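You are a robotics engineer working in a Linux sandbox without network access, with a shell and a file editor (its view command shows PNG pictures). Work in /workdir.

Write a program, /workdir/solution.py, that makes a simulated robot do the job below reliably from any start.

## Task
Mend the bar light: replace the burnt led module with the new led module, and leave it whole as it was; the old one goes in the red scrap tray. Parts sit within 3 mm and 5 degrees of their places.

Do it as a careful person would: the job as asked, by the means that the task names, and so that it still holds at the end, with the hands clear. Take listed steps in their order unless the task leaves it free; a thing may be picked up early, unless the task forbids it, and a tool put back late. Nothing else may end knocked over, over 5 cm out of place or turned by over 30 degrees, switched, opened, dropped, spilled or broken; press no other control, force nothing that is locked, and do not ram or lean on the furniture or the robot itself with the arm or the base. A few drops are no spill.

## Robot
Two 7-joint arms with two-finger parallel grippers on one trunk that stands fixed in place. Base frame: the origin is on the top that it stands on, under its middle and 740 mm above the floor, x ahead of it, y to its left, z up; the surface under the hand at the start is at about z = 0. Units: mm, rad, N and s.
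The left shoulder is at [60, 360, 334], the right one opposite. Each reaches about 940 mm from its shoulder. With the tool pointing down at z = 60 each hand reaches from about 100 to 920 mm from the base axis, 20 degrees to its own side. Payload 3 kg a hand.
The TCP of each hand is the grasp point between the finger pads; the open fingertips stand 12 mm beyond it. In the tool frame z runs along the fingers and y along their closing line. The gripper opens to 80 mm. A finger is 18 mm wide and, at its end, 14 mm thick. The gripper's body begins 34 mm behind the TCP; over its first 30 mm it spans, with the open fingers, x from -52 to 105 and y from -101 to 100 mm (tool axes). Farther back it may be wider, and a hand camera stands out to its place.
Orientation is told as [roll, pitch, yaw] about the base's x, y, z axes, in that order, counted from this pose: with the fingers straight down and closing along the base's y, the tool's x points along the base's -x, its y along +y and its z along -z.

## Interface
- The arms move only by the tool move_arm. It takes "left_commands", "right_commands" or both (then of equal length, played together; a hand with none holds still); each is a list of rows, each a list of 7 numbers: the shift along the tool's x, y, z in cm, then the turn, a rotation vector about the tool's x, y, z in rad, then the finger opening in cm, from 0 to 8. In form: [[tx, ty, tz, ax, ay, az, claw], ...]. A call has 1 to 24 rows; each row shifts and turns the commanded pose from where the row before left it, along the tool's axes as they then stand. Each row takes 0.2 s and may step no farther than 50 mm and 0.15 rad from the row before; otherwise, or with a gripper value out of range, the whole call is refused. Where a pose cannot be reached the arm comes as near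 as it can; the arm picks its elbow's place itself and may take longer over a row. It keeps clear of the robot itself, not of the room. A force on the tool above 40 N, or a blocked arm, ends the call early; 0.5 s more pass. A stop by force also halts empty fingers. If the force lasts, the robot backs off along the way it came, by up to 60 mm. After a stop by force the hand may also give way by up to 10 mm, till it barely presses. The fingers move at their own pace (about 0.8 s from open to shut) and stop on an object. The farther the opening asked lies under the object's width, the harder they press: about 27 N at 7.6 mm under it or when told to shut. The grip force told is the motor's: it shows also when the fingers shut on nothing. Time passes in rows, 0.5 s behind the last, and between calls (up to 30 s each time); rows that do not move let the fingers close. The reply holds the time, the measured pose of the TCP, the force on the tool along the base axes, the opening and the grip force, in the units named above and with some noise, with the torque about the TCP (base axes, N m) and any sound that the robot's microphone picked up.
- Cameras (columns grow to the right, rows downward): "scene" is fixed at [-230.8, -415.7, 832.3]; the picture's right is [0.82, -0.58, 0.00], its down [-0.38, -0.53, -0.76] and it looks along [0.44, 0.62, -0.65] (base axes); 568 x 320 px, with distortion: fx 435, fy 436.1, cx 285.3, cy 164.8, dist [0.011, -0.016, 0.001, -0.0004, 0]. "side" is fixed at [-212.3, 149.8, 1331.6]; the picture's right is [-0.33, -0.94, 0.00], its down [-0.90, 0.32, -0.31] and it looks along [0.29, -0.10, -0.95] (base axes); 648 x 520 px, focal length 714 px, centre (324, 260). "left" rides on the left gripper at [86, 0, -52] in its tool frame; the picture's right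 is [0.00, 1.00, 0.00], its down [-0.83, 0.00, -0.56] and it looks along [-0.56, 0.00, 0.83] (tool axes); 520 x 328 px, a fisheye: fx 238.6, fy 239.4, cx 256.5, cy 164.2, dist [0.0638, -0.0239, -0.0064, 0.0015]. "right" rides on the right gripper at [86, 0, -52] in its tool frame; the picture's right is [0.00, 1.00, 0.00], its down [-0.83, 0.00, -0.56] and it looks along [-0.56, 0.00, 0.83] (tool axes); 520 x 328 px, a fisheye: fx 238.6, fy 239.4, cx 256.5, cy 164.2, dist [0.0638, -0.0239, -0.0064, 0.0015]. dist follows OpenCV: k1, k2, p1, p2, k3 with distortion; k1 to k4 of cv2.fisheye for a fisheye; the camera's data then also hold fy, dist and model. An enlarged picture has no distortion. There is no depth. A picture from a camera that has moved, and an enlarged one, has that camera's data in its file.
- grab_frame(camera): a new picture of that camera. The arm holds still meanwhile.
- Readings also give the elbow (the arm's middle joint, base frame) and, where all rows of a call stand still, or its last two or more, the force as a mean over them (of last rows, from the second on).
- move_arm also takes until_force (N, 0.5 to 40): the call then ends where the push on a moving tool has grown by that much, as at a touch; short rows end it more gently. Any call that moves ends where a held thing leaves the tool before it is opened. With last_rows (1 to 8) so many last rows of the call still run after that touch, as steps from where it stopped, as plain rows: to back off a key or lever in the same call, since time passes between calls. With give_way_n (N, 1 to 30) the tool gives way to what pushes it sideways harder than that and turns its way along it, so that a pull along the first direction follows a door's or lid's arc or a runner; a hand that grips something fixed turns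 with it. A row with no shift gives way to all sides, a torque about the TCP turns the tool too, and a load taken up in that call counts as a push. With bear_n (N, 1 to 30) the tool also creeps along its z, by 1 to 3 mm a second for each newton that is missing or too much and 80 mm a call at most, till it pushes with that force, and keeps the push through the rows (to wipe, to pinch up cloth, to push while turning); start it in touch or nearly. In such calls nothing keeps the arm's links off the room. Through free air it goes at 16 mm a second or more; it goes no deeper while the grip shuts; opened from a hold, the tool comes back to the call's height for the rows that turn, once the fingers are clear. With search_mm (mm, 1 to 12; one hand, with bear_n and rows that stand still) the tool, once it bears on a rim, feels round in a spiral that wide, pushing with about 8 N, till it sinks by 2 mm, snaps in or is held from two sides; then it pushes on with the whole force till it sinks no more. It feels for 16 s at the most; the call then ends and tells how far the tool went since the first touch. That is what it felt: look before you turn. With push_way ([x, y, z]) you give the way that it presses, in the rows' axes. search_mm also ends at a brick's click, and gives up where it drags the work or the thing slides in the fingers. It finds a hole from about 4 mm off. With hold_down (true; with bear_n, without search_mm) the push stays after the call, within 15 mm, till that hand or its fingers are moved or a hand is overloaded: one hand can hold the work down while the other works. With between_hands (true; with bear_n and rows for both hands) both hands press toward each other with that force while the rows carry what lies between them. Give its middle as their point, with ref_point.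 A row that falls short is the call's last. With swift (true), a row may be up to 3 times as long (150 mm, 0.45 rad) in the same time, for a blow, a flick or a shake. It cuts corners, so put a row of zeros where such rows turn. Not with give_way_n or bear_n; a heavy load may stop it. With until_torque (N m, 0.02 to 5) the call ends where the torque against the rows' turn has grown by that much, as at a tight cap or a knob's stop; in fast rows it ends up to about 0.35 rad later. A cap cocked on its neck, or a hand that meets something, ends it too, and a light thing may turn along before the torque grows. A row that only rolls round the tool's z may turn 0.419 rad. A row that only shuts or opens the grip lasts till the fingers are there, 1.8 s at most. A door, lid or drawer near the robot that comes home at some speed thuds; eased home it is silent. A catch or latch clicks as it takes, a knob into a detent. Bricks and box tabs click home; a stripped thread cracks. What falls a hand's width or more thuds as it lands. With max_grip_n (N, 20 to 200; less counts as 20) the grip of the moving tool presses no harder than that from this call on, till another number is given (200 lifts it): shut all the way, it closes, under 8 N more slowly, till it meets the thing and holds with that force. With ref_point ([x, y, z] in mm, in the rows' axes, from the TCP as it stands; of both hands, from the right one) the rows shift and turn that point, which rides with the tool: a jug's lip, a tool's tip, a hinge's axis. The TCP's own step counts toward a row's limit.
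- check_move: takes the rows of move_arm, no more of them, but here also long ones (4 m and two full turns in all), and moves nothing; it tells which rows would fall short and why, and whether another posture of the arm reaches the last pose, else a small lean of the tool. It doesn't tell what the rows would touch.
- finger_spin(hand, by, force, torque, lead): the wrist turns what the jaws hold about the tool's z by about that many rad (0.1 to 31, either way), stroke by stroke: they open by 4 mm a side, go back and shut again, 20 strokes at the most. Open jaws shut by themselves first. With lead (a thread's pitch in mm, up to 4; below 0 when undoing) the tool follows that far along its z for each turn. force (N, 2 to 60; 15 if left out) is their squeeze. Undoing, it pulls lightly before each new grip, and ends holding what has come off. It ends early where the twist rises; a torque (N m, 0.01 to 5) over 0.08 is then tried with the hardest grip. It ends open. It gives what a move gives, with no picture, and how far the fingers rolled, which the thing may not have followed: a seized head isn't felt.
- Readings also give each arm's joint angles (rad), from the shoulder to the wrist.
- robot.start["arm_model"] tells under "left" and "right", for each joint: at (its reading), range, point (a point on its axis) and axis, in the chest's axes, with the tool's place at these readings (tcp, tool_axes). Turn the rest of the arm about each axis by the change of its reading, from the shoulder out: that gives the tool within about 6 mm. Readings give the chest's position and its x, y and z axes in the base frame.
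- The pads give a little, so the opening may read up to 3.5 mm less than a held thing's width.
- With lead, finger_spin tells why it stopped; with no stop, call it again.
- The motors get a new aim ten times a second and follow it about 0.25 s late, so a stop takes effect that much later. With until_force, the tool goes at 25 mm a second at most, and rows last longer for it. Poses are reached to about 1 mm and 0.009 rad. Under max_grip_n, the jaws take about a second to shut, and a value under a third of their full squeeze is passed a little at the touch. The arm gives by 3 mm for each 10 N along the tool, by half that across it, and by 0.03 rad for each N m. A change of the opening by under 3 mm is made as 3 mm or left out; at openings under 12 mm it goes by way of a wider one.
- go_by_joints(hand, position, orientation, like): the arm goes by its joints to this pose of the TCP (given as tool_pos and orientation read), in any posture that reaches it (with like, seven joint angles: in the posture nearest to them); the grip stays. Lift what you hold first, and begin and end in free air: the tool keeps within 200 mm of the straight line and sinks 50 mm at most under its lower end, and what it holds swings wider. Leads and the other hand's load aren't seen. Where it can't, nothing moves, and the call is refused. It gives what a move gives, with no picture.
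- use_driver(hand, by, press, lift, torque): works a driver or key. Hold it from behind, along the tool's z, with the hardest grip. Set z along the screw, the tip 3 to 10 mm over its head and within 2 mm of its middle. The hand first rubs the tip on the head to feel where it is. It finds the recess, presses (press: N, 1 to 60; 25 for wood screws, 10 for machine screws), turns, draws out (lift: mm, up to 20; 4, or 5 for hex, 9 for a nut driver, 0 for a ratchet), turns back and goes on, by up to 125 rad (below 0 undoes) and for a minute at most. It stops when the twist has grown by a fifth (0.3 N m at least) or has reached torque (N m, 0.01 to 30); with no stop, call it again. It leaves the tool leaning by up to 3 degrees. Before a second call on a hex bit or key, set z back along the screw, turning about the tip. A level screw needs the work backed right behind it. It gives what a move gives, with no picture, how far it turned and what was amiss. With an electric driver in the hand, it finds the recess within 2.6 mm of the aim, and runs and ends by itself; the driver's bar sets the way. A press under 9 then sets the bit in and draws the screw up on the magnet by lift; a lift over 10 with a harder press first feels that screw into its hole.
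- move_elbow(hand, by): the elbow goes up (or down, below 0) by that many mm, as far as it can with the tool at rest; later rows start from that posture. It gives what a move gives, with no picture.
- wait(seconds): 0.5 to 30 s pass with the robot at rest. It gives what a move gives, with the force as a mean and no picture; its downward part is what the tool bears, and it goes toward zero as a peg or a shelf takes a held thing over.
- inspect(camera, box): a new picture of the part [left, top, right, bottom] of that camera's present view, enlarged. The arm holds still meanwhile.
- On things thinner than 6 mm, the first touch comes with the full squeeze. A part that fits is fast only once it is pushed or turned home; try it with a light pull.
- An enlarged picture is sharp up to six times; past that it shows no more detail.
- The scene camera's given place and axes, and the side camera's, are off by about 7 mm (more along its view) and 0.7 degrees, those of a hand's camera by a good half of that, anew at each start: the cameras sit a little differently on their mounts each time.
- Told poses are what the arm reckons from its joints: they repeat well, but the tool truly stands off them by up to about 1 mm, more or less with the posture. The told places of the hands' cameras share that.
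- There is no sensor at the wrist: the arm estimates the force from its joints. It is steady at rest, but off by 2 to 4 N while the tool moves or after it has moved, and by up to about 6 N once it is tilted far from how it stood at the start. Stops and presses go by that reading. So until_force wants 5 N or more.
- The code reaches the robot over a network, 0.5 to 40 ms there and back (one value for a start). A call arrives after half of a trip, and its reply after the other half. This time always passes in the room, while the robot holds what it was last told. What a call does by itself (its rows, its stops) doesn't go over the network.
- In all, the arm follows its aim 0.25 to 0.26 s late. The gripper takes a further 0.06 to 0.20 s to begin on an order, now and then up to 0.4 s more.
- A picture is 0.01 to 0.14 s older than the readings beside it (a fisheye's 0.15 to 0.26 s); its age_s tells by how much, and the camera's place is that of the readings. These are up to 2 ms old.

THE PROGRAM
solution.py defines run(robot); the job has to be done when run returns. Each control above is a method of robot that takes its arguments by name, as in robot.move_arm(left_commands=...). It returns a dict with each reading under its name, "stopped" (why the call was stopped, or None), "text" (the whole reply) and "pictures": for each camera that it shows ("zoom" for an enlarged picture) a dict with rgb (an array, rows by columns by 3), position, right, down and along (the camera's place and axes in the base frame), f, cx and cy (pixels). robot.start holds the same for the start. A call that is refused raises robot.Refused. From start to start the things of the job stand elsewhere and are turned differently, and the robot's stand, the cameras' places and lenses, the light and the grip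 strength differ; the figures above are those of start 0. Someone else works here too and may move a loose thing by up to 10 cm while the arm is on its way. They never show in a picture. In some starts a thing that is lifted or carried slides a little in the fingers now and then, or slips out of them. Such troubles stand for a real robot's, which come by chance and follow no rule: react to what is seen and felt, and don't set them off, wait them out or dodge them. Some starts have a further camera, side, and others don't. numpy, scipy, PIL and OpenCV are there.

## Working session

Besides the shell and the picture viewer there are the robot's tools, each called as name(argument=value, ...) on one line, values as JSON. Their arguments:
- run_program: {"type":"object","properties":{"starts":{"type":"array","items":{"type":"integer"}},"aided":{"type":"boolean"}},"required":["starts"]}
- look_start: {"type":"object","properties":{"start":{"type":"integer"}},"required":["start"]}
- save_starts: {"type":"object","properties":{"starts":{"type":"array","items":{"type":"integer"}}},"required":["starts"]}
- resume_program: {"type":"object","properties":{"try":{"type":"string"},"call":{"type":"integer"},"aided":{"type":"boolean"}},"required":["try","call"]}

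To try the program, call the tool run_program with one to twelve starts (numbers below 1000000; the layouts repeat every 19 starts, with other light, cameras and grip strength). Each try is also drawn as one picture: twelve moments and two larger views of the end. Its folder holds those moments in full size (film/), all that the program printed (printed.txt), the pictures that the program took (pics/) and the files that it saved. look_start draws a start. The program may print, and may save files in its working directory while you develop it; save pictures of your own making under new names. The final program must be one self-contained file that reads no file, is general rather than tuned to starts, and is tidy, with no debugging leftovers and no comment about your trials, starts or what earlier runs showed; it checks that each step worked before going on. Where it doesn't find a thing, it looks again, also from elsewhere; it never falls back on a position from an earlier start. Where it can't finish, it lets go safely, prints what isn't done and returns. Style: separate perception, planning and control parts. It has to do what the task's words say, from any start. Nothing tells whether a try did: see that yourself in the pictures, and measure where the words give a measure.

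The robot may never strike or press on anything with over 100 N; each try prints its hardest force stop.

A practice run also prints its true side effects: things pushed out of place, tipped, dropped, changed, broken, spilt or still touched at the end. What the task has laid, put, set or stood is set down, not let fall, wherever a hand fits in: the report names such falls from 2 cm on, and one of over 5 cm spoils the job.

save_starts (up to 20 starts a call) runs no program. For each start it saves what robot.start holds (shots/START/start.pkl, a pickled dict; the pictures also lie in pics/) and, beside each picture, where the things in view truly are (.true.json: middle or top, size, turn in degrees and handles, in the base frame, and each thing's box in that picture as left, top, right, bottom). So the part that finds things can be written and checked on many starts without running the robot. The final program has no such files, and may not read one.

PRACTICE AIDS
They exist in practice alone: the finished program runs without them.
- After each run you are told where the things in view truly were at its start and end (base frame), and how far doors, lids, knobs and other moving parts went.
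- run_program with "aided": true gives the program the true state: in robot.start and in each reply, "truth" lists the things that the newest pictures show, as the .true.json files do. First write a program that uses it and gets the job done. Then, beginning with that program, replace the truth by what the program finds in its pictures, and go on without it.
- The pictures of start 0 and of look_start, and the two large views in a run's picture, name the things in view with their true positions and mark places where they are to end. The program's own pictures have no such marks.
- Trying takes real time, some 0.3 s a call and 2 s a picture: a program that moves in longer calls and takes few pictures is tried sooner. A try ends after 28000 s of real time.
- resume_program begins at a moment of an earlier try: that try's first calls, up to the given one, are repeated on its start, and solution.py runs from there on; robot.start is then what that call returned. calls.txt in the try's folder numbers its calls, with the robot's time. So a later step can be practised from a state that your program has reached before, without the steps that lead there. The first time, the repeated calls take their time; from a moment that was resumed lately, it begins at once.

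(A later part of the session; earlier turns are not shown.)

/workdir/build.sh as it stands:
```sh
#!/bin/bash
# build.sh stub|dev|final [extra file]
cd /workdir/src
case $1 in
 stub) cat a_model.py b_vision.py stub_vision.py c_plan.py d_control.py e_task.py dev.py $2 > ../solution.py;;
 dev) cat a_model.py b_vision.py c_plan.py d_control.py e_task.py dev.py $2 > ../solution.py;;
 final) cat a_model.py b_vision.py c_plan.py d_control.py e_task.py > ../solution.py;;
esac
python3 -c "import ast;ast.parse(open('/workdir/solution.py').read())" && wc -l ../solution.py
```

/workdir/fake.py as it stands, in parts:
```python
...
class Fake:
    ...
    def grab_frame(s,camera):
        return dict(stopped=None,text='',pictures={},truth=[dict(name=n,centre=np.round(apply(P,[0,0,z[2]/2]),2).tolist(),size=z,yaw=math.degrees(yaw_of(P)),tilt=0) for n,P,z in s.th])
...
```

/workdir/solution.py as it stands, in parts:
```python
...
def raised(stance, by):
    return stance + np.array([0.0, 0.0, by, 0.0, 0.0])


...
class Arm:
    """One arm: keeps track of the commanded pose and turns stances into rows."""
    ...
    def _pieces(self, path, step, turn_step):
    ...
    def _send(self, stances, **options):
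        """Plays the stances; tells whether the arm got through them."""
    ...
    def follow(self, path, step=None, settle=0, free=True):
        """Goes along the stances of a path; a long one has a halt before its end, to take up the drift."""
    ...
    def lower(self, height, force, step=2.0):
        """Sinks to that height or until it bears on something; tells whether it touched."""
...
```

```bash
cd /workdir && sed -n 301,610p src/b_vision.py; cat /tmp/t6.py
```

```text
        values = solution.x
        if camera:
            camera.mount = unpack(values)[1]
    doubt = np.zeros(12)
    doubt[free] = play[free] * np.sqrt(np.diag(np.linalg.inv(solution.jac.T @ solution.jac + 1e-3 * np.eye(len(values)))))
    hits = sum(int((abs(miss) < m.view.camera.slack).sum()) for m, miss in zip(matches, misses(values)))
    return Fit(unpack(values)[0], doubt[:6], sum(len(m.points) for m in matches), hits,
               max(((~m.inside).sum() / (len(m.inside) + 12) for m in matches), default=1.0))


def footprint_kernel(outlines, yaw):
    """Weighs the inside of the outlines against a band round them."""
    half = int(max(np.hypot(*outline.T).max() for outline in outlines) / CELL) + 5
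    inside = np.zeros((2 * half + 1, 2 * half + 1), np.uint8)
    for outline in outlines:
        corners = outline @ frame_at(yaw=yaw)[:2, :2].T / CELL
        corners -= 0.5 * np.sign(corners - corners.mean(axis=0))
        cv2.fillConvexPoly(inside, np.round((corners[:, ::-1] + half) * 16).astype(np.int32), 1, shift=4)
    band = cv2.dilate(inside, np.ones((7, 7), np.uint8)) - inside
    return (inside / inside.sum() - band / band.sum()).astype(np.float32)


def search_plan(views, patches, z, solids):
    """The poses at that height at which the patches' footprints match best."""
    layers = {}
    for patch in patches:
        layers.setdefault((patch.colour, patch.corners[:, 2].min(), patch.depth), []).append(patch.corners[:, :2])
    plans = {}
    for colour, top, depth in layers:
        seen = [view.plan(colour, level, solids) for view in views for level in {z + top, z + top - depth}]
        plans[colour, top, depth] = np.nan_to_num(np.fmin.reduce(seen)).astype(np.float32)
    radius = max(np.hypot(*patch.corners[:, :2].T).max() for patch in patches)
    best, best_yaw = np.full((len(MAP_X), len(MAP_Y)), -np.inf), 0.0
    for yaw in np.linspace(0, 2 * math.pi, 2 * max(18, int(radius / 2.5)), endpoint=False):
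        if yaw < math.pi or not patches_repeat(patches):
            score = sum(cv2.filter2D(plans[key], -1, footprint_kernel(outlines, yaw),
                                     borderType=cv2.BORDER_CONSTANT) for key, outlines in layers.items())
            best, best_yaw = np.maximum(best, score), np.where(score > best, yaw, best_yaw)
    for _ in range(8):
        i, j = np.unravel_index(best.argmax(), best.shape)
        if best[i, j] > 0.3 * len(layers):
            yield frame_at(MAP_X[i], MAP_Y[j], z, best_yaw[i, j])
        best[max(0, i - 6):i + 7, max(0, j - 6):j + 7] = -np.inf


def patches_repeat(patches):
    """Whether the sketch looks the same after half a turn."""
    return np.abs(np.vstack([patch.corners for patch in patches]).mean(axis=0)[:2]).max() < 0.1


class Mat:
    """Where the bare mat has been seen."""

    def __init__(self, bench):
        self.bench = bench
        self.bare = np.zeros((len(MAP_X), len(MAP_Y)), bool)

    def add(self, view):
        self.bare |= view.plan("solid", 0.0, []) < -0.5

    @staticmethod
    def _distance(blocked, xy):
        distances = CELL * cv2.distanceTransform(np.pad(~blocked, 1).astype(np.uint8), cv2.DIST_L2, 5)
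        cells = np.round((xy - (MAP_X[0], MAP_Y[0])) / CELL).astype(int) + 1
        return distances[np.clip(cells[..., 0], 0, len(MAP_X) + 1), np.clip(cells[..., 1], 0, len(MAP_Y) + 1)]

    def _room(self, blocked, slabs):
        """The distance from the slabs, each taken as a row of discs, to the blocked cells."""
        across = slabs[..., 4] > slabs[..., 3]
        heading, radius = slabs[..., 2] + across * math.pi / 2, slabs[..., 3:5].min(axis=-1)
        run = (slabs[..., 3:5].max(axis=-1) - 0.6 * radius)[..., None] * np.stack([np.cos(heading), np.sin(heading)], axis=-1)
        return self._distance(blocked, np.array([slabs[..., :2] + run * share for share in np.linspace(-1, 1, 7)])).min(axis=0) - radius

    def room_at(self, xy):
        return self._distance(~self.bare, xy)

    def room_under(self, slabs):
        return self._room(~self.bare, slabs)

    def room_from_strangers(self, slabs):
        """The distance to larger things on the mat that are no part of the job, and so of unknown height."""
        blocked = ~self.bare & (MAP_X[:, None] > 150)
        grid = np.stack(np.broadcast_arrays(MAP_X[:, None], MAP_Y, 0.0), axis=-1)
        for thing in (self.bench.housing, self.bench.tray, self.bench.leaflet, self.bench.rest, *self.bench.parts):
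            if thing.pose is not None:
                x, y, _ = np.moveaxis(apply(inverse(thing.pose), grid), -1, 0)
                blocked &= (abs(x) > thing.shape.length / 2 + 25) | (abs(y) > thing.shape.width / 2 + 25)
        return self._room(cv2.morphologyEx(blocked.astype(np.uint8), cv2.MORPH_OPEN, np.ones((9, 9), np.uint8)) > 0, slabs)


class Eyes:
    """Keeps the bench up to date from the hand cameras' pictures."""

    def __init__(self, robot, bench, mat):
        self.robot, self.bench, self.mat = robot, bench, mat
        self.cameras = {"left": Camera(), "right": Camera()}

    def look(self, arm):
        picture = self.robot.grab_frame(camera=arm.name)["pictures"][arm.name]
        view = View(picture, self.cameras[arm.name], arm.tool, arm.opening)
        if arm.held is not None:
            view.load = self.solids_of(arm.held, arm.tool @ arm.in_hand, 3.0)
        self.mat.add(view)
        return view

    # ---- what things look like

    def kept_slots(self):
        """The seats of the modules that stay in the light, once it is known which those are."""
        seat = self.bench.burnt.seat
        return [] if seat is None else [module_seat(slot) for slot in (-1, 0, 1) if slot * SLOT_PITCH != seat[0, 3]]

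    def sketch(self, thing):
        shape = thing.shape
        if shape is HOUSING:
            return self.light_sketch()
        if shape is COVER:
            return [box_patch("white", DIFFUSER.length, DIFFUSER.width, COVER.height, COVER.height - FRAME.height)]
        if shape is LEAFLET:
            return [box_patch("solid", shape.length, shape.width, 0.0)]
        if shape is TRAY:
            return [box_patch("red", shape.length, shape.width, shape.height),
                    box_patch("solid", shape.length - 2 * TRAY_TAPER, shape.width - 2 * TRAY_TAPER, 0.0)]
        if thing is self.bench.spare:
            body = box_patch("white", shape.length, shape.width, shape.height, shape.height, rounding=0.0)
            return led_patches() + [body] * (not thing.seated)
        return [box_patch("orange" if shape is CLIP else "grey", shape.length, shape.width, shape.height, shape.height)]

    def light_sketch(self):
        """The housing's shiny sides mirror the mat, so only its upper faces count."""
        bench, patches = self.bench, []
        for clip in bench.clips:
            if clip.seated:
                patches += [patch.moved(clip.seat) for patch in self.sketch(clip)]
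            else:
                middle = math.copysign(PEG_X, clip.seat[0, 3])
                patches.append(box_patch("solid", BLOCK_LENGTH, HOUSING.width, BLOCK_TOP, x=middle, rounding=0.0))
        if bench.cover.seated:
            return patches + [patch.moved(bench.cover.seat, weight=0.25) for patch in self.sketch(bench.cover)]
        seats = self.kept_slots() + ([bench.spare.seat] if bench.spare.seated else [])
        return (patches + [box_patch("solid", 2 * BLOCK_INNER, HOUSING.width, BED_TOP)]
                + [patch.moved(seat) for seat in seats for patch in led_patches()])

    def solids_of(self, thing, pose, swell=-1.0):
        shape = thing.shape
        if shape is LEAFLET:
            tilt = math.atan2(1, LEAFLET_LEAN)
            sheet = LEAFLET.height / math.sin(tilt)
            face = pose @ frame_at(y=-shape.width / 2, roll=tilt) @ frame_at(y=sheet / 2, z=-8)
            return [solid(face, shape.length + 10, sheet, 6, swell)]
        if shape is HOUSING:
            modules = self.kept_slots() or [module_seat(slot) for slot in (-1, 0, 1)]
            boxes = ([(0, 0, shape.length, shape.width, BED_TOP)]
                     + [(end * PEG_X, 0, BLOCK_LENGTH, shape.width, BLOCK_TOP) for end in (1, -1)]
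                     + [(seat[0, 3], 0, MODULE.length, MODULE.width, BED_TOP + MODULE.height) for seat in modules])
        elif shape is COVER:
            boxes = [(0, 0, FRAME.length, FRAME.width, FRAME.height), (0, 0, DIFFUSER.length, DIFFUSER.width, COVER.height)]
        elif shape is TRAY:
            length, width = shape.length - 2 * TRAY_TAPER, shape.width - 2 * TRAY_TAPER
            boxes = [(0, 0, length, width, TRAY_FLOOR)] + [
                wall for side in (1, -1) for wall in ((side * (length / 2 - 2), 0, 4, width, shape.height),
                                                      (0, side * (width / 2 - 2), length, 4, shape.height))]
        else:
            boxes = [(0, 0, shape.length, shape.width, shape.height)]
        return [solid(pose @ frame_at(x, y), *size, swell) for x, y, *size in boxes]

    def solids(self, thing, pose):
        """All that may block the view if the thing were at that pose (None: leaving it out)."""
        bench, solids = self.bench, []
        for other in (bench.leaflet, bench.housing, bench.tray, *bench.parts):
            if other is thing:
                place = pose
            elif thing is bench.housing and other.seated:
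                place = None if pose is None or other.seat is None else pose @ other.seat
            else:
                place = None if other.carried or other.lost else other.pose
            if place is not None:
                solids += self.solids_of(other, place)
        return solids

    # ---- measuring

    def fit(self, thing, views, guess, play, **options):
        def solids_at(view, pose):
            return self.solids(thing, pose) + view.hand + ([] if thing.carried else view.load)
        return fit_outline(views, self.sketch(thing), guess, play, solids_at, **options)

    def levels(self, thing):
        """The heights at which the thing may lie; a part that has not been seen yet waits on its rest."""
        if thing not in self.bench.parts:
            return [0.0]
        if thing.pose is None:
            return [REST_TOP]
        return [REST_TOP] * (thing is self.bench.spare) + [0.0] + ([] if thing.seat is None else [thing.seat[2, 3]])

    def settle(self, thing, views, guess, **options):
        """Fits the thing; a loose part that is seen from close by is put on the level that it lies on."""
        if thing in self.bench.parts:
            fit = self.fit(thing, views, guess, ANY_HEIGHT, **options)
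            if fit.sound and fit.doubt[2] < 0.8:
                guess = fit.pose.copy()
                levels = [TRAY_FLOOR] if self.bench.over_tray(guess) else self.levels(thing)
                level = min(levels, key=lambda z: abs(z - guess[2, 3]))
                if abs(level - guess[2, 3]) < 4:
                    guess[2, 3] = level
        return self.fit(thing, views, guess, ON_LEVEL, **options)

    def turned(self, thing, pose):
        """Of two poses that look alike, that nearer to the thing's last one; the leaflet faces the robot."""
        usual = thing.pose if thing.pose is not None else frame_at(yaw=-math.pi / 2)
        alike = patches_repeat(self.sketch(thing))
        return pose @ frame_at(yaw=math.pi) if alike and pose[:2, 0] @ usual[:2, 0] < 0 else pose

    def is_taken(self, thing, pose):
        """Whether the place is that of the housing, or of another thing that looks the same."""
        bench = self.bench
        if thing in bench.parts and pose[2, 3] < ON_MAT and bench.over_light(pose):
            return True
        twins = [part.pose for part in bench.parts if part is not thing and part.shape is thing.shape
                 and part.pose is not None and not part.carried and not part.lost]
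        if thing.shape is MODULE:
            twins += [bench.housing.pose @ seat for seat in self.kept_slots()]
        return any(np.hypot(*(twin[:2, 3] - pose[:2, 3])) < 20 for twin in twins)

    def find(self, thing, views):
        """The best fit anywhere in the views, or None."""
        patches, solids, fits = self.sketch(thing), self.solids(thing, None), []
        for z in self.levels(thing):
            guesses = (guess for guess in search_plan(views, patches, z, solids) if not self.is_taken(thing, guess))
            for guess in islice(guesses, 3):
                fit = self.settle(thing, views, self.turned(thing, guess), reaches=WIDE_REACHES)
                if fit.sure and fit.hits >= FEWEST_TO_KNOW and not self.is_taken(thing, fit.pose):
                    fits.append(fit)
            if any(fit.support > 0.8 for fit in fits):
                break
        return max(fits, key=lambda fit: fit.hits * fit.support, default=None)

    def locate(self, thing, views):
        """Measures the thing where it is believed to be, else searches the views; gives the fit or None."""
        fits = [] if thing.pose is None else [self.settle(thing, views, thing.pose).held_to(thing.pose)]
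        if thing.lost or not any(fit.sure for fit in fits):
            fits.append(self.find(thing, views))
        best = max((fit for fit in fits if fit and (fit.sure if thing.lost else fit.sound)),
                   key=lambda fit: fit.hits * fit.support, default=None)
        if best:
            self.bench.move(thing, best.pose)
        return best

    def locate_among(self, thing, views):
        """Finds the thing in any one of the views, then measures it in all that show it well."""
        if not any(self.locate(thing, [view]) for view in views):
            return False
        showing = [view for view in views if self.settle(thing, [view], thing.pose, reaches=WIDE_REACHES).sure]
        fit = self.settle(thing, showing, thing.pose, reaches=WIDE_REACHES) if showing else None
        if fit and fit.sure:
            self.bench.move(thing, fit.pose)
        return True

    def calibrate(self, arm, views):
        """Finds how the camera sits on the hand, from views of the light from several sides."""
        housing, camera = self.bench.housing, self.cameras[arm.name]
        camera.calibrated = True
        fit = self.fit(housing, views, housing.pose, ON_LEVEL, reaches=(16, 10, 6, 3, 1.5), camera=camera)
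        if len(views) >= 3 and fit.sure and fit.support >= 0.8:
            self.bench.move(housing, fit.pose)
        else:
            camera.mount, camera.calibrated = np.eye(4), False
        return camera.calibrated

    def measure_hold(self, arm, view):
        """Measures how the part sits in the fingers; tells whether it was seen there."""
        if arm.held is self.bench.burnt:
            return False    # its outline is unclear, and it has no seat to meet
        by_ends = abs(arm.in_hand[1, 0]) > 0.7
        play = IN_FINGERS[[1, 0, 2, 3, 5, 4]] if by_ends else IN_FINGERS
        fit = max((self.fit(arm.held, [view], view.tool @ arm.in_hand, play, reaches=reaches)
                   for reaches in (REACHES[-1:], REACHES, WIDE_REACHES)), key=lambda fit: fit.hits * fit.support)
        if not fit.sound or fit.support < 0.55 or drift(fit.pose, view.tool @ arm.in_hand) > LONGEST_SLIDE:
            return False
        arm.in_hand = inverse(view.tool) @ fit.pose
        view.load = self.solids_of(arm.held, fit.pose, 1.5)
        return True

    def misses_light(self, view):
        """Whether the light ought to be seen in the view, but is not where it stood."""
        housing = self.bench.housing
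        fit = self.fit(housing, [view], housing.pose, 0.2 * ON_LEVEL)
        return fit.support < 0.35 and fit.points >= 20

    def in_seat(self, part, views):
        fit = self.fit(part, views, part.pose, ANY_HEIGHT)
        off = np.abs(apply(inverse(part.pose), fit.pose[:3, 3]))
        return fit.sound and (off < 2.5 + fit.doubt[:3]).all()

    def burnt_slot(self, view):
        """The slot of the one module whose LEDs are not all yellow, if all three are in view."""
        housing, lit = self.bench.housing, {}
        for slot in (-1, 0, 1):
            points = apply(housing.pose @ module_seat(slot), [patch.corners.mean(axis=0) for patch in led_patches()])
            pixels, shown = view.shows(points, self.solids(housing, housing.pose) + view.hand)
            if shown.sum() < 5:
                return None
            lit[slot] = (view.sample(view.colours["yellow"], pixels[None, shown]) > 0.5).mean()
        scorched = [slot for slot, share in lit.items() if share < 0.8]
        return scorched[0] if len(scorched) == 1 else None
exec(open('/workdir/vt.py').read())
cases=[(a.split(":")[0],int(a.split(":")[1]),a.split(":")[2]) for a in sys.argv[1:]]
tiles=[]; cache={}
for run,n,key in cases:
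    if run not in cache: S=load(run); cache[run]=S,calib(run,S)[0]
    S,eyes=cache[run]; b=eyes.bench
    s=[x for x in S if x["n"]==n][0]; st=s["state"]; names=setstate(b,st); v=mkview(s,eyes.cameras); held=st["held"]
    if held:
        arm=FakeArm(s["cam"]); arm.held=names[held]; arm.in_hand=st["in_hand"]; v.load=eyes.solids_of(names[held],v.tool@st["in_hand"],3); eyes.measure_hold(arm,v)
    thing=names[key]
    f=eyes.fit(thing,[v],v.tool@st["in_hand"],IN_FINGERS) if key==held else eyes.settle(thing,[v],thing.pose)
    print(run,n,show(f), diff(f.pose, v.tool@st["in_hand"] if key==held else thing.pose)); tiles.append(draw(eyes,thing,v,f.pose,3)[:,430:1130])
sheet(tiles,"/workdir/v/a.png",3,0.8 if len(tiles)<4 else 0.65)
```

```bash
cd /workdir && sed -n '179,181p;220,222p' runs/039_start76/calls.txt | cut -c1-400; grep -n -A1 -E "^(178|219|222|224|225|226) " runs/039_start76/log.txt | grep -v move_arm | cut -c1-500; cat src/x_tug.py; grep -h -A12 tote shots/1/pics/*side*.true.json | tr -d ' \n' | head -c 400
```

```text
179 245.2 s move_arm
180 247.7 s move_arm
181 249.2 s move_arm
220 301.5 s move_arm
221 303.5 s move_arm
222 305.0 s move_arm
249:178 t=242.2 grab_frame right tug/look pos=None o=None F=None open=None j=[]   
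250-      bar light [242.0, 62.0, 26.0] -73.0 0; led modul [224.0, 119.0, 21.0] -73.0 0; led modul [242.0, 62.0, 21.0] -73.0 0; led modul [260.0, 5.0, 21.0] -73.0 0; glare fra [149.0, 0.0, 9.0] -60.0 0; opal diff [149.0, 0.0, 20.0] -60.0 0; end clip [305.0, 216.0, 8.0] 180.0 0; end clip [222.0, -132.0, 8.0] -75.0 0; burnt led [232.0, -281.0, 9.0] -150.0 0; red scrap [230.0, -290.0, 15.0] -90.0 0
--
306:219 t=298.5 grab_frame right tug/look pos=None o=None F=None open=None j=[]   
307-      bar light [242.0, 62.0, 26.0] -73.0 0; led modul [242.0, 62.0, 21.0] -73.0 0; glare fra [242.0, 62.0, 25.0] -73.0 0; opal diff [242.0, 62.0, 36.0] -73.0 0; end clip [305.0, 216.0, 8.0] 180.0 0; end clip [222.0, -132.0, 8.0] -75.0 0; burnt led [232.0, -281.0, 9.0] -150.0 0; red scrap [230.0, -290.0, 15.0] -90.0 0
--
311-      trim [0.3, 0.2, 0.2] [-0.0034, -0.002, 0.0021]
--
314-      trim [-0.3, 0.3, -0.3] [-0.0037, 0.0, 0.0011]
316-      trim [0.5, -0.1, 0.1] [0.0, 0.0, 0.0]
def run(robot):
    s = robot.start
    if "arm_model" not in s:
        s["arm_model"] = {"left": {"point": [[60, 360, 0]]}, "right": {"point": [[60, -360, 0]]}}
    s.setdefault("stopped", None)
    arm = Arm(robot, "left")
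    print("start", arm.joints, arm.stance)
    def truth(name, near):
        T = [t for t in robot.grab_frame(camera="left")["truth"] if t["name"] == name]
        t = min(T, key=lambda t: math.dist(t["centre"][:2], near[:2])); return t["centre"], t["yaw"], t["tilt"]
    arm.follow([np.array([300, 300, 350, -0.8, 0]), np.array([250, -60, 200, -1.2, 0])])
    arm.set_claw(0.0)
    p = np.array([263.0, -127])
    for force, shift, yaw, lean in ((3, (-10, 50), -0.4, 0), (5, (30, 30), -0.2, -0.15), (8, (-20, 50), -0.2, 0), (4, (0, -60), -1.0, -0.3)):
        q = np.array([*p, 27, yaw, lean])
        arm.follow([raised(q, 50)], settle=1)
        before = truth("end clip", p); q[:2] = before[0][:2]
        arm.follow([raised(q, 25), raised(q, 3)], step=6, settle=1)
        goal = arm.stance + [*shift, 0, 0, 0]
        rows = arm._rows([arm.stance] * 6 + arm._pieces([goal], 4, 0.1))[:24]
        r = robot.move_arm(left_commands=rows, bear_n=force); arm._read(r); arm._take_measured_pose()
        print(force, "pos", r["left_tool_pos"], r["left_ft_force"], r["stopped"], r["t"])
        arm.follow([raised(arm.stance, 50)], step=10, settle=1)
        after = truth("end clip", goal); print("   ", before, "->", after, "wanted", goal[:2]); p = np.array(after[0][:2])
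{"time_s":0.0,"things":[{"name":"barlighthousing","centre":[159.0,-108.0,26.0],"size":[238.0,44.0,52.0],"yaw":-45.0,"tilt":0,"foot_top_z":[0.0,52.0],"box":[319,228,370,326]},{"name":"ledmodule","centre":[143.0,205.0,17.0],"size":[56.0,26.0,10.0],"yaw":-75.0,"tilt":0,"foot_top_z":[12.0,22.0],"box":[208,326,236,352]},{"name":"glareframe","centre":[159.0,-108.0,25.0],"size":[186.0,44.0,18.0],"yaw":-4
```

```bash
cd /workdir && cat > src/x_tug.py <<'EOF'


def run(robot):
    s = robot.start
    if "arm_model" not in s:
        s["arm_model"] = {"left": {"point": [[60, 360, 0]]}, "right": {"point": [[60, -360, 0]]}}
    s.setdefault("stopped", None)
    arm = Arm(robot, "right"); arm.claw = 0.0
    clip = arm.stance[1] < -100
    print("start", arm.joints, arm.stance.round(2))
    def truth():
        T = [t for t in robot.grab_frame(camera="right")["truth"] if t["name"] in (("end clip",) if clip else ("glare frame", "opal diffuser"))]
        return [(t["centre"], t["yaw"], t["tilt"]) for t in T]
    print(truth())
    print("touch", arm.lower(arm.stance[2] - 8, 6, step=1.0), arm.tool[:3, 3].round(1), robot.wait(seconds=0.5)["right_ft_force"])
    arm._send([raised(arm.stance, -1.5)] * 2); print("press", arm.tool[:3, 3].round(1), robot.wait(seconds=0.5)["right_ft_force"])
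    shift = np.array([-63, -17, 0, 0, 0.]) if clip else np.array([-20, 35, 0, 0, 0.])
    for k in range(5):
        ok = arm._send(arm._pieces([arm.stance + shift / 5], 4, 0.1), until_force=15)
        r = robot.wait(seconds=0.5); print(ok, arm.stop[:80], arm.tool[:3, 3].round(1), r["right_ft_force"], np.round(arm.joints, 2), r["right_elbow"])
    arm.follow([raised(arm.stance, 40)], step=7); print(truth())
EOF
./build.sh final && cat src/x_tug.py >> solution.py
```

```text
2169 ../solution.py
```

resume_program(try="039_start76", call=220, aided=true)

```text
start 76: the program crashed; ended at 317 s after 16 calls; force stops 0; side effects: bl clip1 is still touched; picture: runs/040_start76/film.png
truly, at the start (base frame, mm): bar light housing middle [241.0, 62.0, 26.0], turned -73.0 degrees; led module middle [218.0, 242.0, 17.0], turned -71.0 degrees; glare frame middle [241.0, 62.0, 25.0], turned -73.0 degrees; opal diffuser middle [241.0, 62.0, 36.0], turned -73.0 degrees; end clip middle [211.0, 160.0, 52.0], turned -73.0 degrees; end clip middle [272.0, -37.0, 52.0], turned -73.0 degrees; scrap top [230.0, -290.0, 4.0], turned -90.0 degrees; black antistatic tote middle [500.0, 440.0, 28.0], turned -91.0 degrees; leaflet middle [447.0, 95.0, 133.0], turned -93.0 degrees; price list book middle [500.0, -410.0, 8.0], turned -94.0 degrees
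truly, at the end (base frame, mm): bar light housing middle [242.0, 62.0, 26.0], turned -73.0 degrees; led module middle [242.0, 62.0, 21.0], turned -73.0 degrees; glare frame middle [242.0, 62.0, 25.0], turned -73.0 degrees; opal diffuser middle [242.0, 62.0, 36.0], turned -73.0 degrees; end clip middle [305.0, 216.0, 8.0], turned 180.0 degrees; end clip middle [192.0, -139.0, 7.0], turned -76.0 degrees; scrap top [230.0, -290.0, 4.0], turned -90.0 degrees; red scrap tray middle [230.0, -290.0, 15.0], turned -90.0 degrees; leaflet middle [447.0, 95.0, 133.0], turned -93.0 degrees; module rest middle [218.0, 242.0, 6.0], turned 19.0 degrees; price list book middle [500.0, -410.0, 8.0], turned -94.0 degrees; price list book middle [500.0, 810.0, 8.0], turned -96.0 degrees
start [2.618, -0.635, -2.054, 2.787, -1.025, 0.651, -2.091] [ 222.1  -129.3    29.9    -2.62   -0.3 ]
[([305.0, 216.0, 8.0], 180.0, 0), ([222.0, -132.0, 8.0], -75.0, 0)]
touch True [ 222.2 -129.5   29.4] [-0.6, 1.3, 0.9]
press [ 222.3 -129.7   29.1] [-0.9, 0.6, 4.8]
True  [ 210.1 -132.6   29. ] [0.9, 0.7, 3.2] [ 2.58 -0.68 -2.04  2.81 -1.1   0.67 -2.03] [290.8, -417.9, 557.0]
True  [ 197.7 -136.3   29.2] [2.1, 1.5, 2.3] [ 2.58 -0.67 -2.03  2.84 -1.12  0.65 -2.  ] [289.0, -417.0, 559.2]
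False  [ 187.6 -139.4   29.3] [0.2, 0.4, 5.2] [ 2.83 -0.41 -2.17  2.9  -0.79  0.42 -2.2 ] [242.1, -347.0, 605.0]
False  [ 187.6 -139.4   29.3] [0.4, 0.6, 5.3] [ 2.83 -0.41 -2.17  2.9  -0.78  0.42 -2.2 ] [242.1, -347.0, 605.0]
False  [ 187.6 -139.4   29.3] [0.4, 0.5, 5.3] [ 2.83 -0.41 -2.17  2.9  -0.78  0.42 -2.2 ] [242.1, -347.0, 605.0]
Traceback (most recent call last):
  File "solution.py", line 2190, in run
    arm.follow([raised(arm.stance, 40)], step=7); print(truth())
    ~~~~~~~~~~^^^^^^^^^^^^^^^^^^^^^^^^^^^^^^^^^^
  File "solution.py", line 1604, in follow
    raise (Bumped if self.stop else Unreachable)(f"the {self.name} arm was stopped on its way")
<run_path>.Unreachable: the right arm was stopped on its way
```

resume_program(try="039_start76", call=179, aided=true)

```text
start 76: the program ran to its end; ended at 262 s after 17 calls; force stops 1, the hardest at 40 N; side effects: none; picture: runs/041_start76/film.png
truly, at the start (base frame, mm): bar light housing middle [241.0, 62.0, 26.0], turned -73.0 degrees; led module middle [218.0, 242.0, 17.0], turned -71.0 degrees; glare frame middle [241.0, 62.0, 25.0], turned -73.0 degrees; opal diffuser middle [241.0, 62.0, 36.0], turned -73.0 degrees; end clip middle [211.0, 160.0, 52.0], turned -73.0 degrees; end clip middle [272.0, -37.0, 52.0], turned -73.0 degrees; scrap top [230.0, -290.0, 4.0], turned -90.0 degrees; black antistatic tote middle [500.0, 440.0, 28.0], turned -91.0 degrees; leaflet middle [447.0, 95.0, 133.0], turned -93.0 degrees; price list book middle [500.0, -410.0, 8.0], turned -94.0 degrees
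truly, at the end (base frame, mm): bar light housing middle [242.0, 62.0, 26.0], turned -73.0 degrees; led module middle [224.0, 119.0, 21.0], turned -73.0 degrees; led module middle [242.0, 62.0, 21.0], turned -73.0 degrees; led module middle [260.0, 5.0, 21.0], turned -73.0 degrees; glare frame middle [143.0, 12.0, 9.0], turned -60.0 degrees; opal diffuser middle [143.0, 12.0, 20.0], turned -60.0 degrees; end clip middle [305.0, 216.0, 8.0], turned 180.0 degrees; end clip middle [222.0, -132.0, 8.0], turned -75.0 degrees; scrap top [230.0, -290.0, 4.0], turned -90.0 degrees; module rest middle [218.0, 242.0, 6.0], turned 19.0 degrees; leaflet middle [447.0, 95.0, 133.0], turned -93.0 degrees; red scrap tray middle [230.0, -290.0, 15.0], turned -90.0 degrees; price list book middle [500.0, 810.0, 8.0], turned -96.0 degrees
start [1.559, 0.251, -0.157, 2.773, 0.3, 0.126, -1.51] [150.    -0.4   41.6    2.62   0.  ]
[([149.0, 0.0, 9.0], -60.0, 0), ([149.0, 0.0, 20.0], -60.0, 0)]
touch True [149.8  -0.4  40.2] [0.1, 1.3, 1.2]
press [149.8  -0.3  40.2] [0.0, 0.5, 4.1]
True  [146.1   6.7  40.1] [-0.1, 0.9, 3.8] [ 1.56  0.26 -0.15  2.75  0.3   0.13 -1.5 ] [74.0, -198.0, 618.0]
True  [142.2  13.5  40. ] [0.5, 0.0, 3.2] [ 1.58  0.27 -0.16  2.74  0.29  0.14 -1.48] [71.0, -196.0, 616.0]
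True  [138.1  20.6  40. ] [1.5, -1.1, 3.0] [ 1.55  0.28 -0.13  2.72  0.22  0.15 -1.41] [74.0, -195.0, 614.9]
False stopped in row 3 (right hand): the force on the tool passed its limit at 40 N (t [136.9  24.1  40.2] [0.2, 0.2, -0.3] [ 1.55  0.28 -0.13  2.71  0.22  0.15 -1.4 ] [74.1, -193.1, 615.0]
True  [132.7  30.7  40.1] [-0.7, 0.6, -1.9] [ 1.5   0.29 -0.08  2.7   0.13  0.16 -1.32] [79.0, -192.1, 613.9]
[([143.0, 12.0, 9.0], -60.0, 0), ([143.0, 12.0, 20.0], -60.0, 0)]
```

View /workdir/runs/041_start76/film.png

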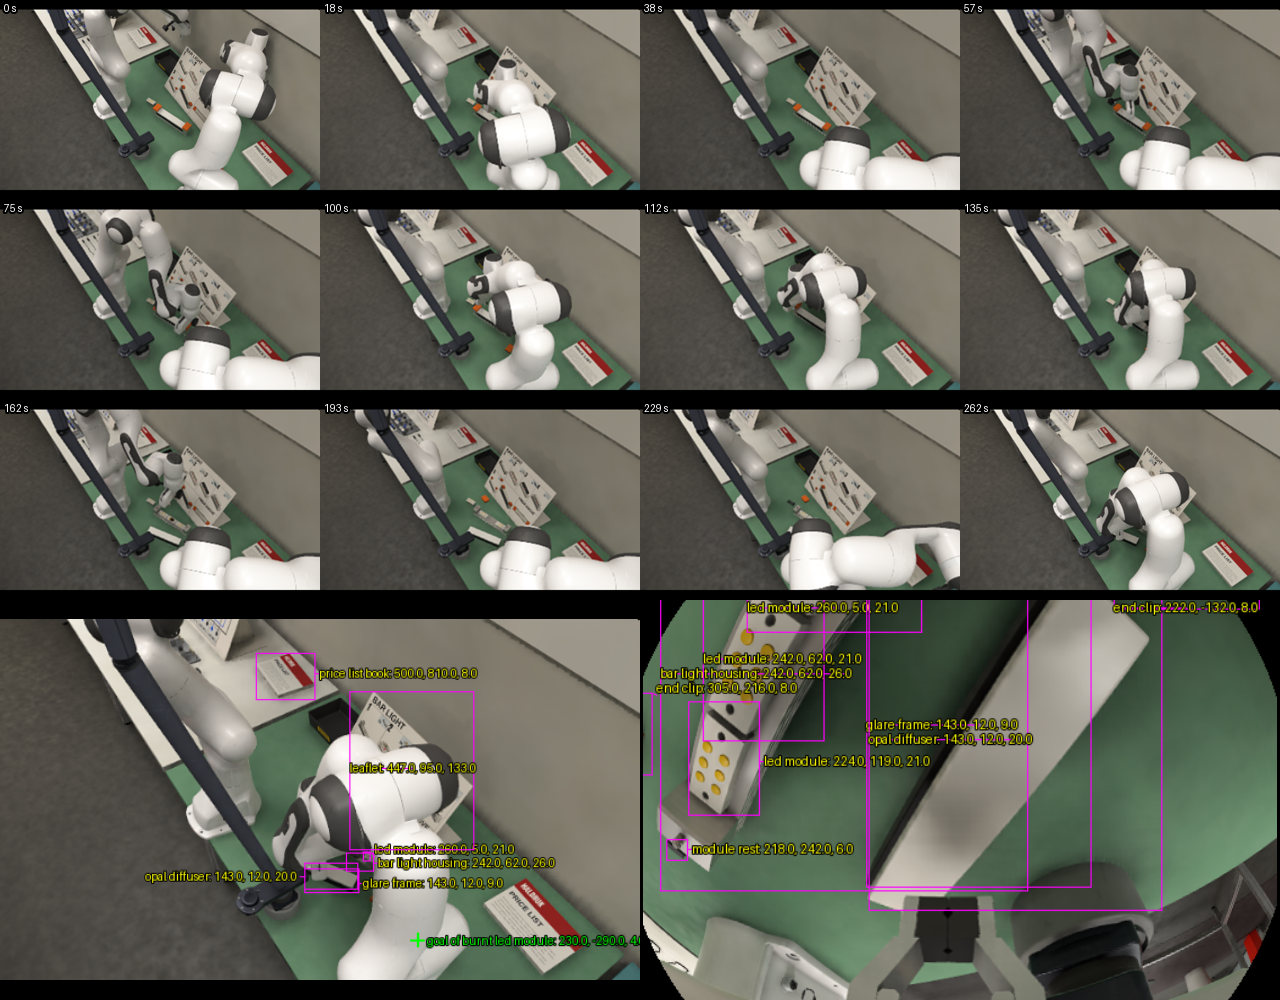

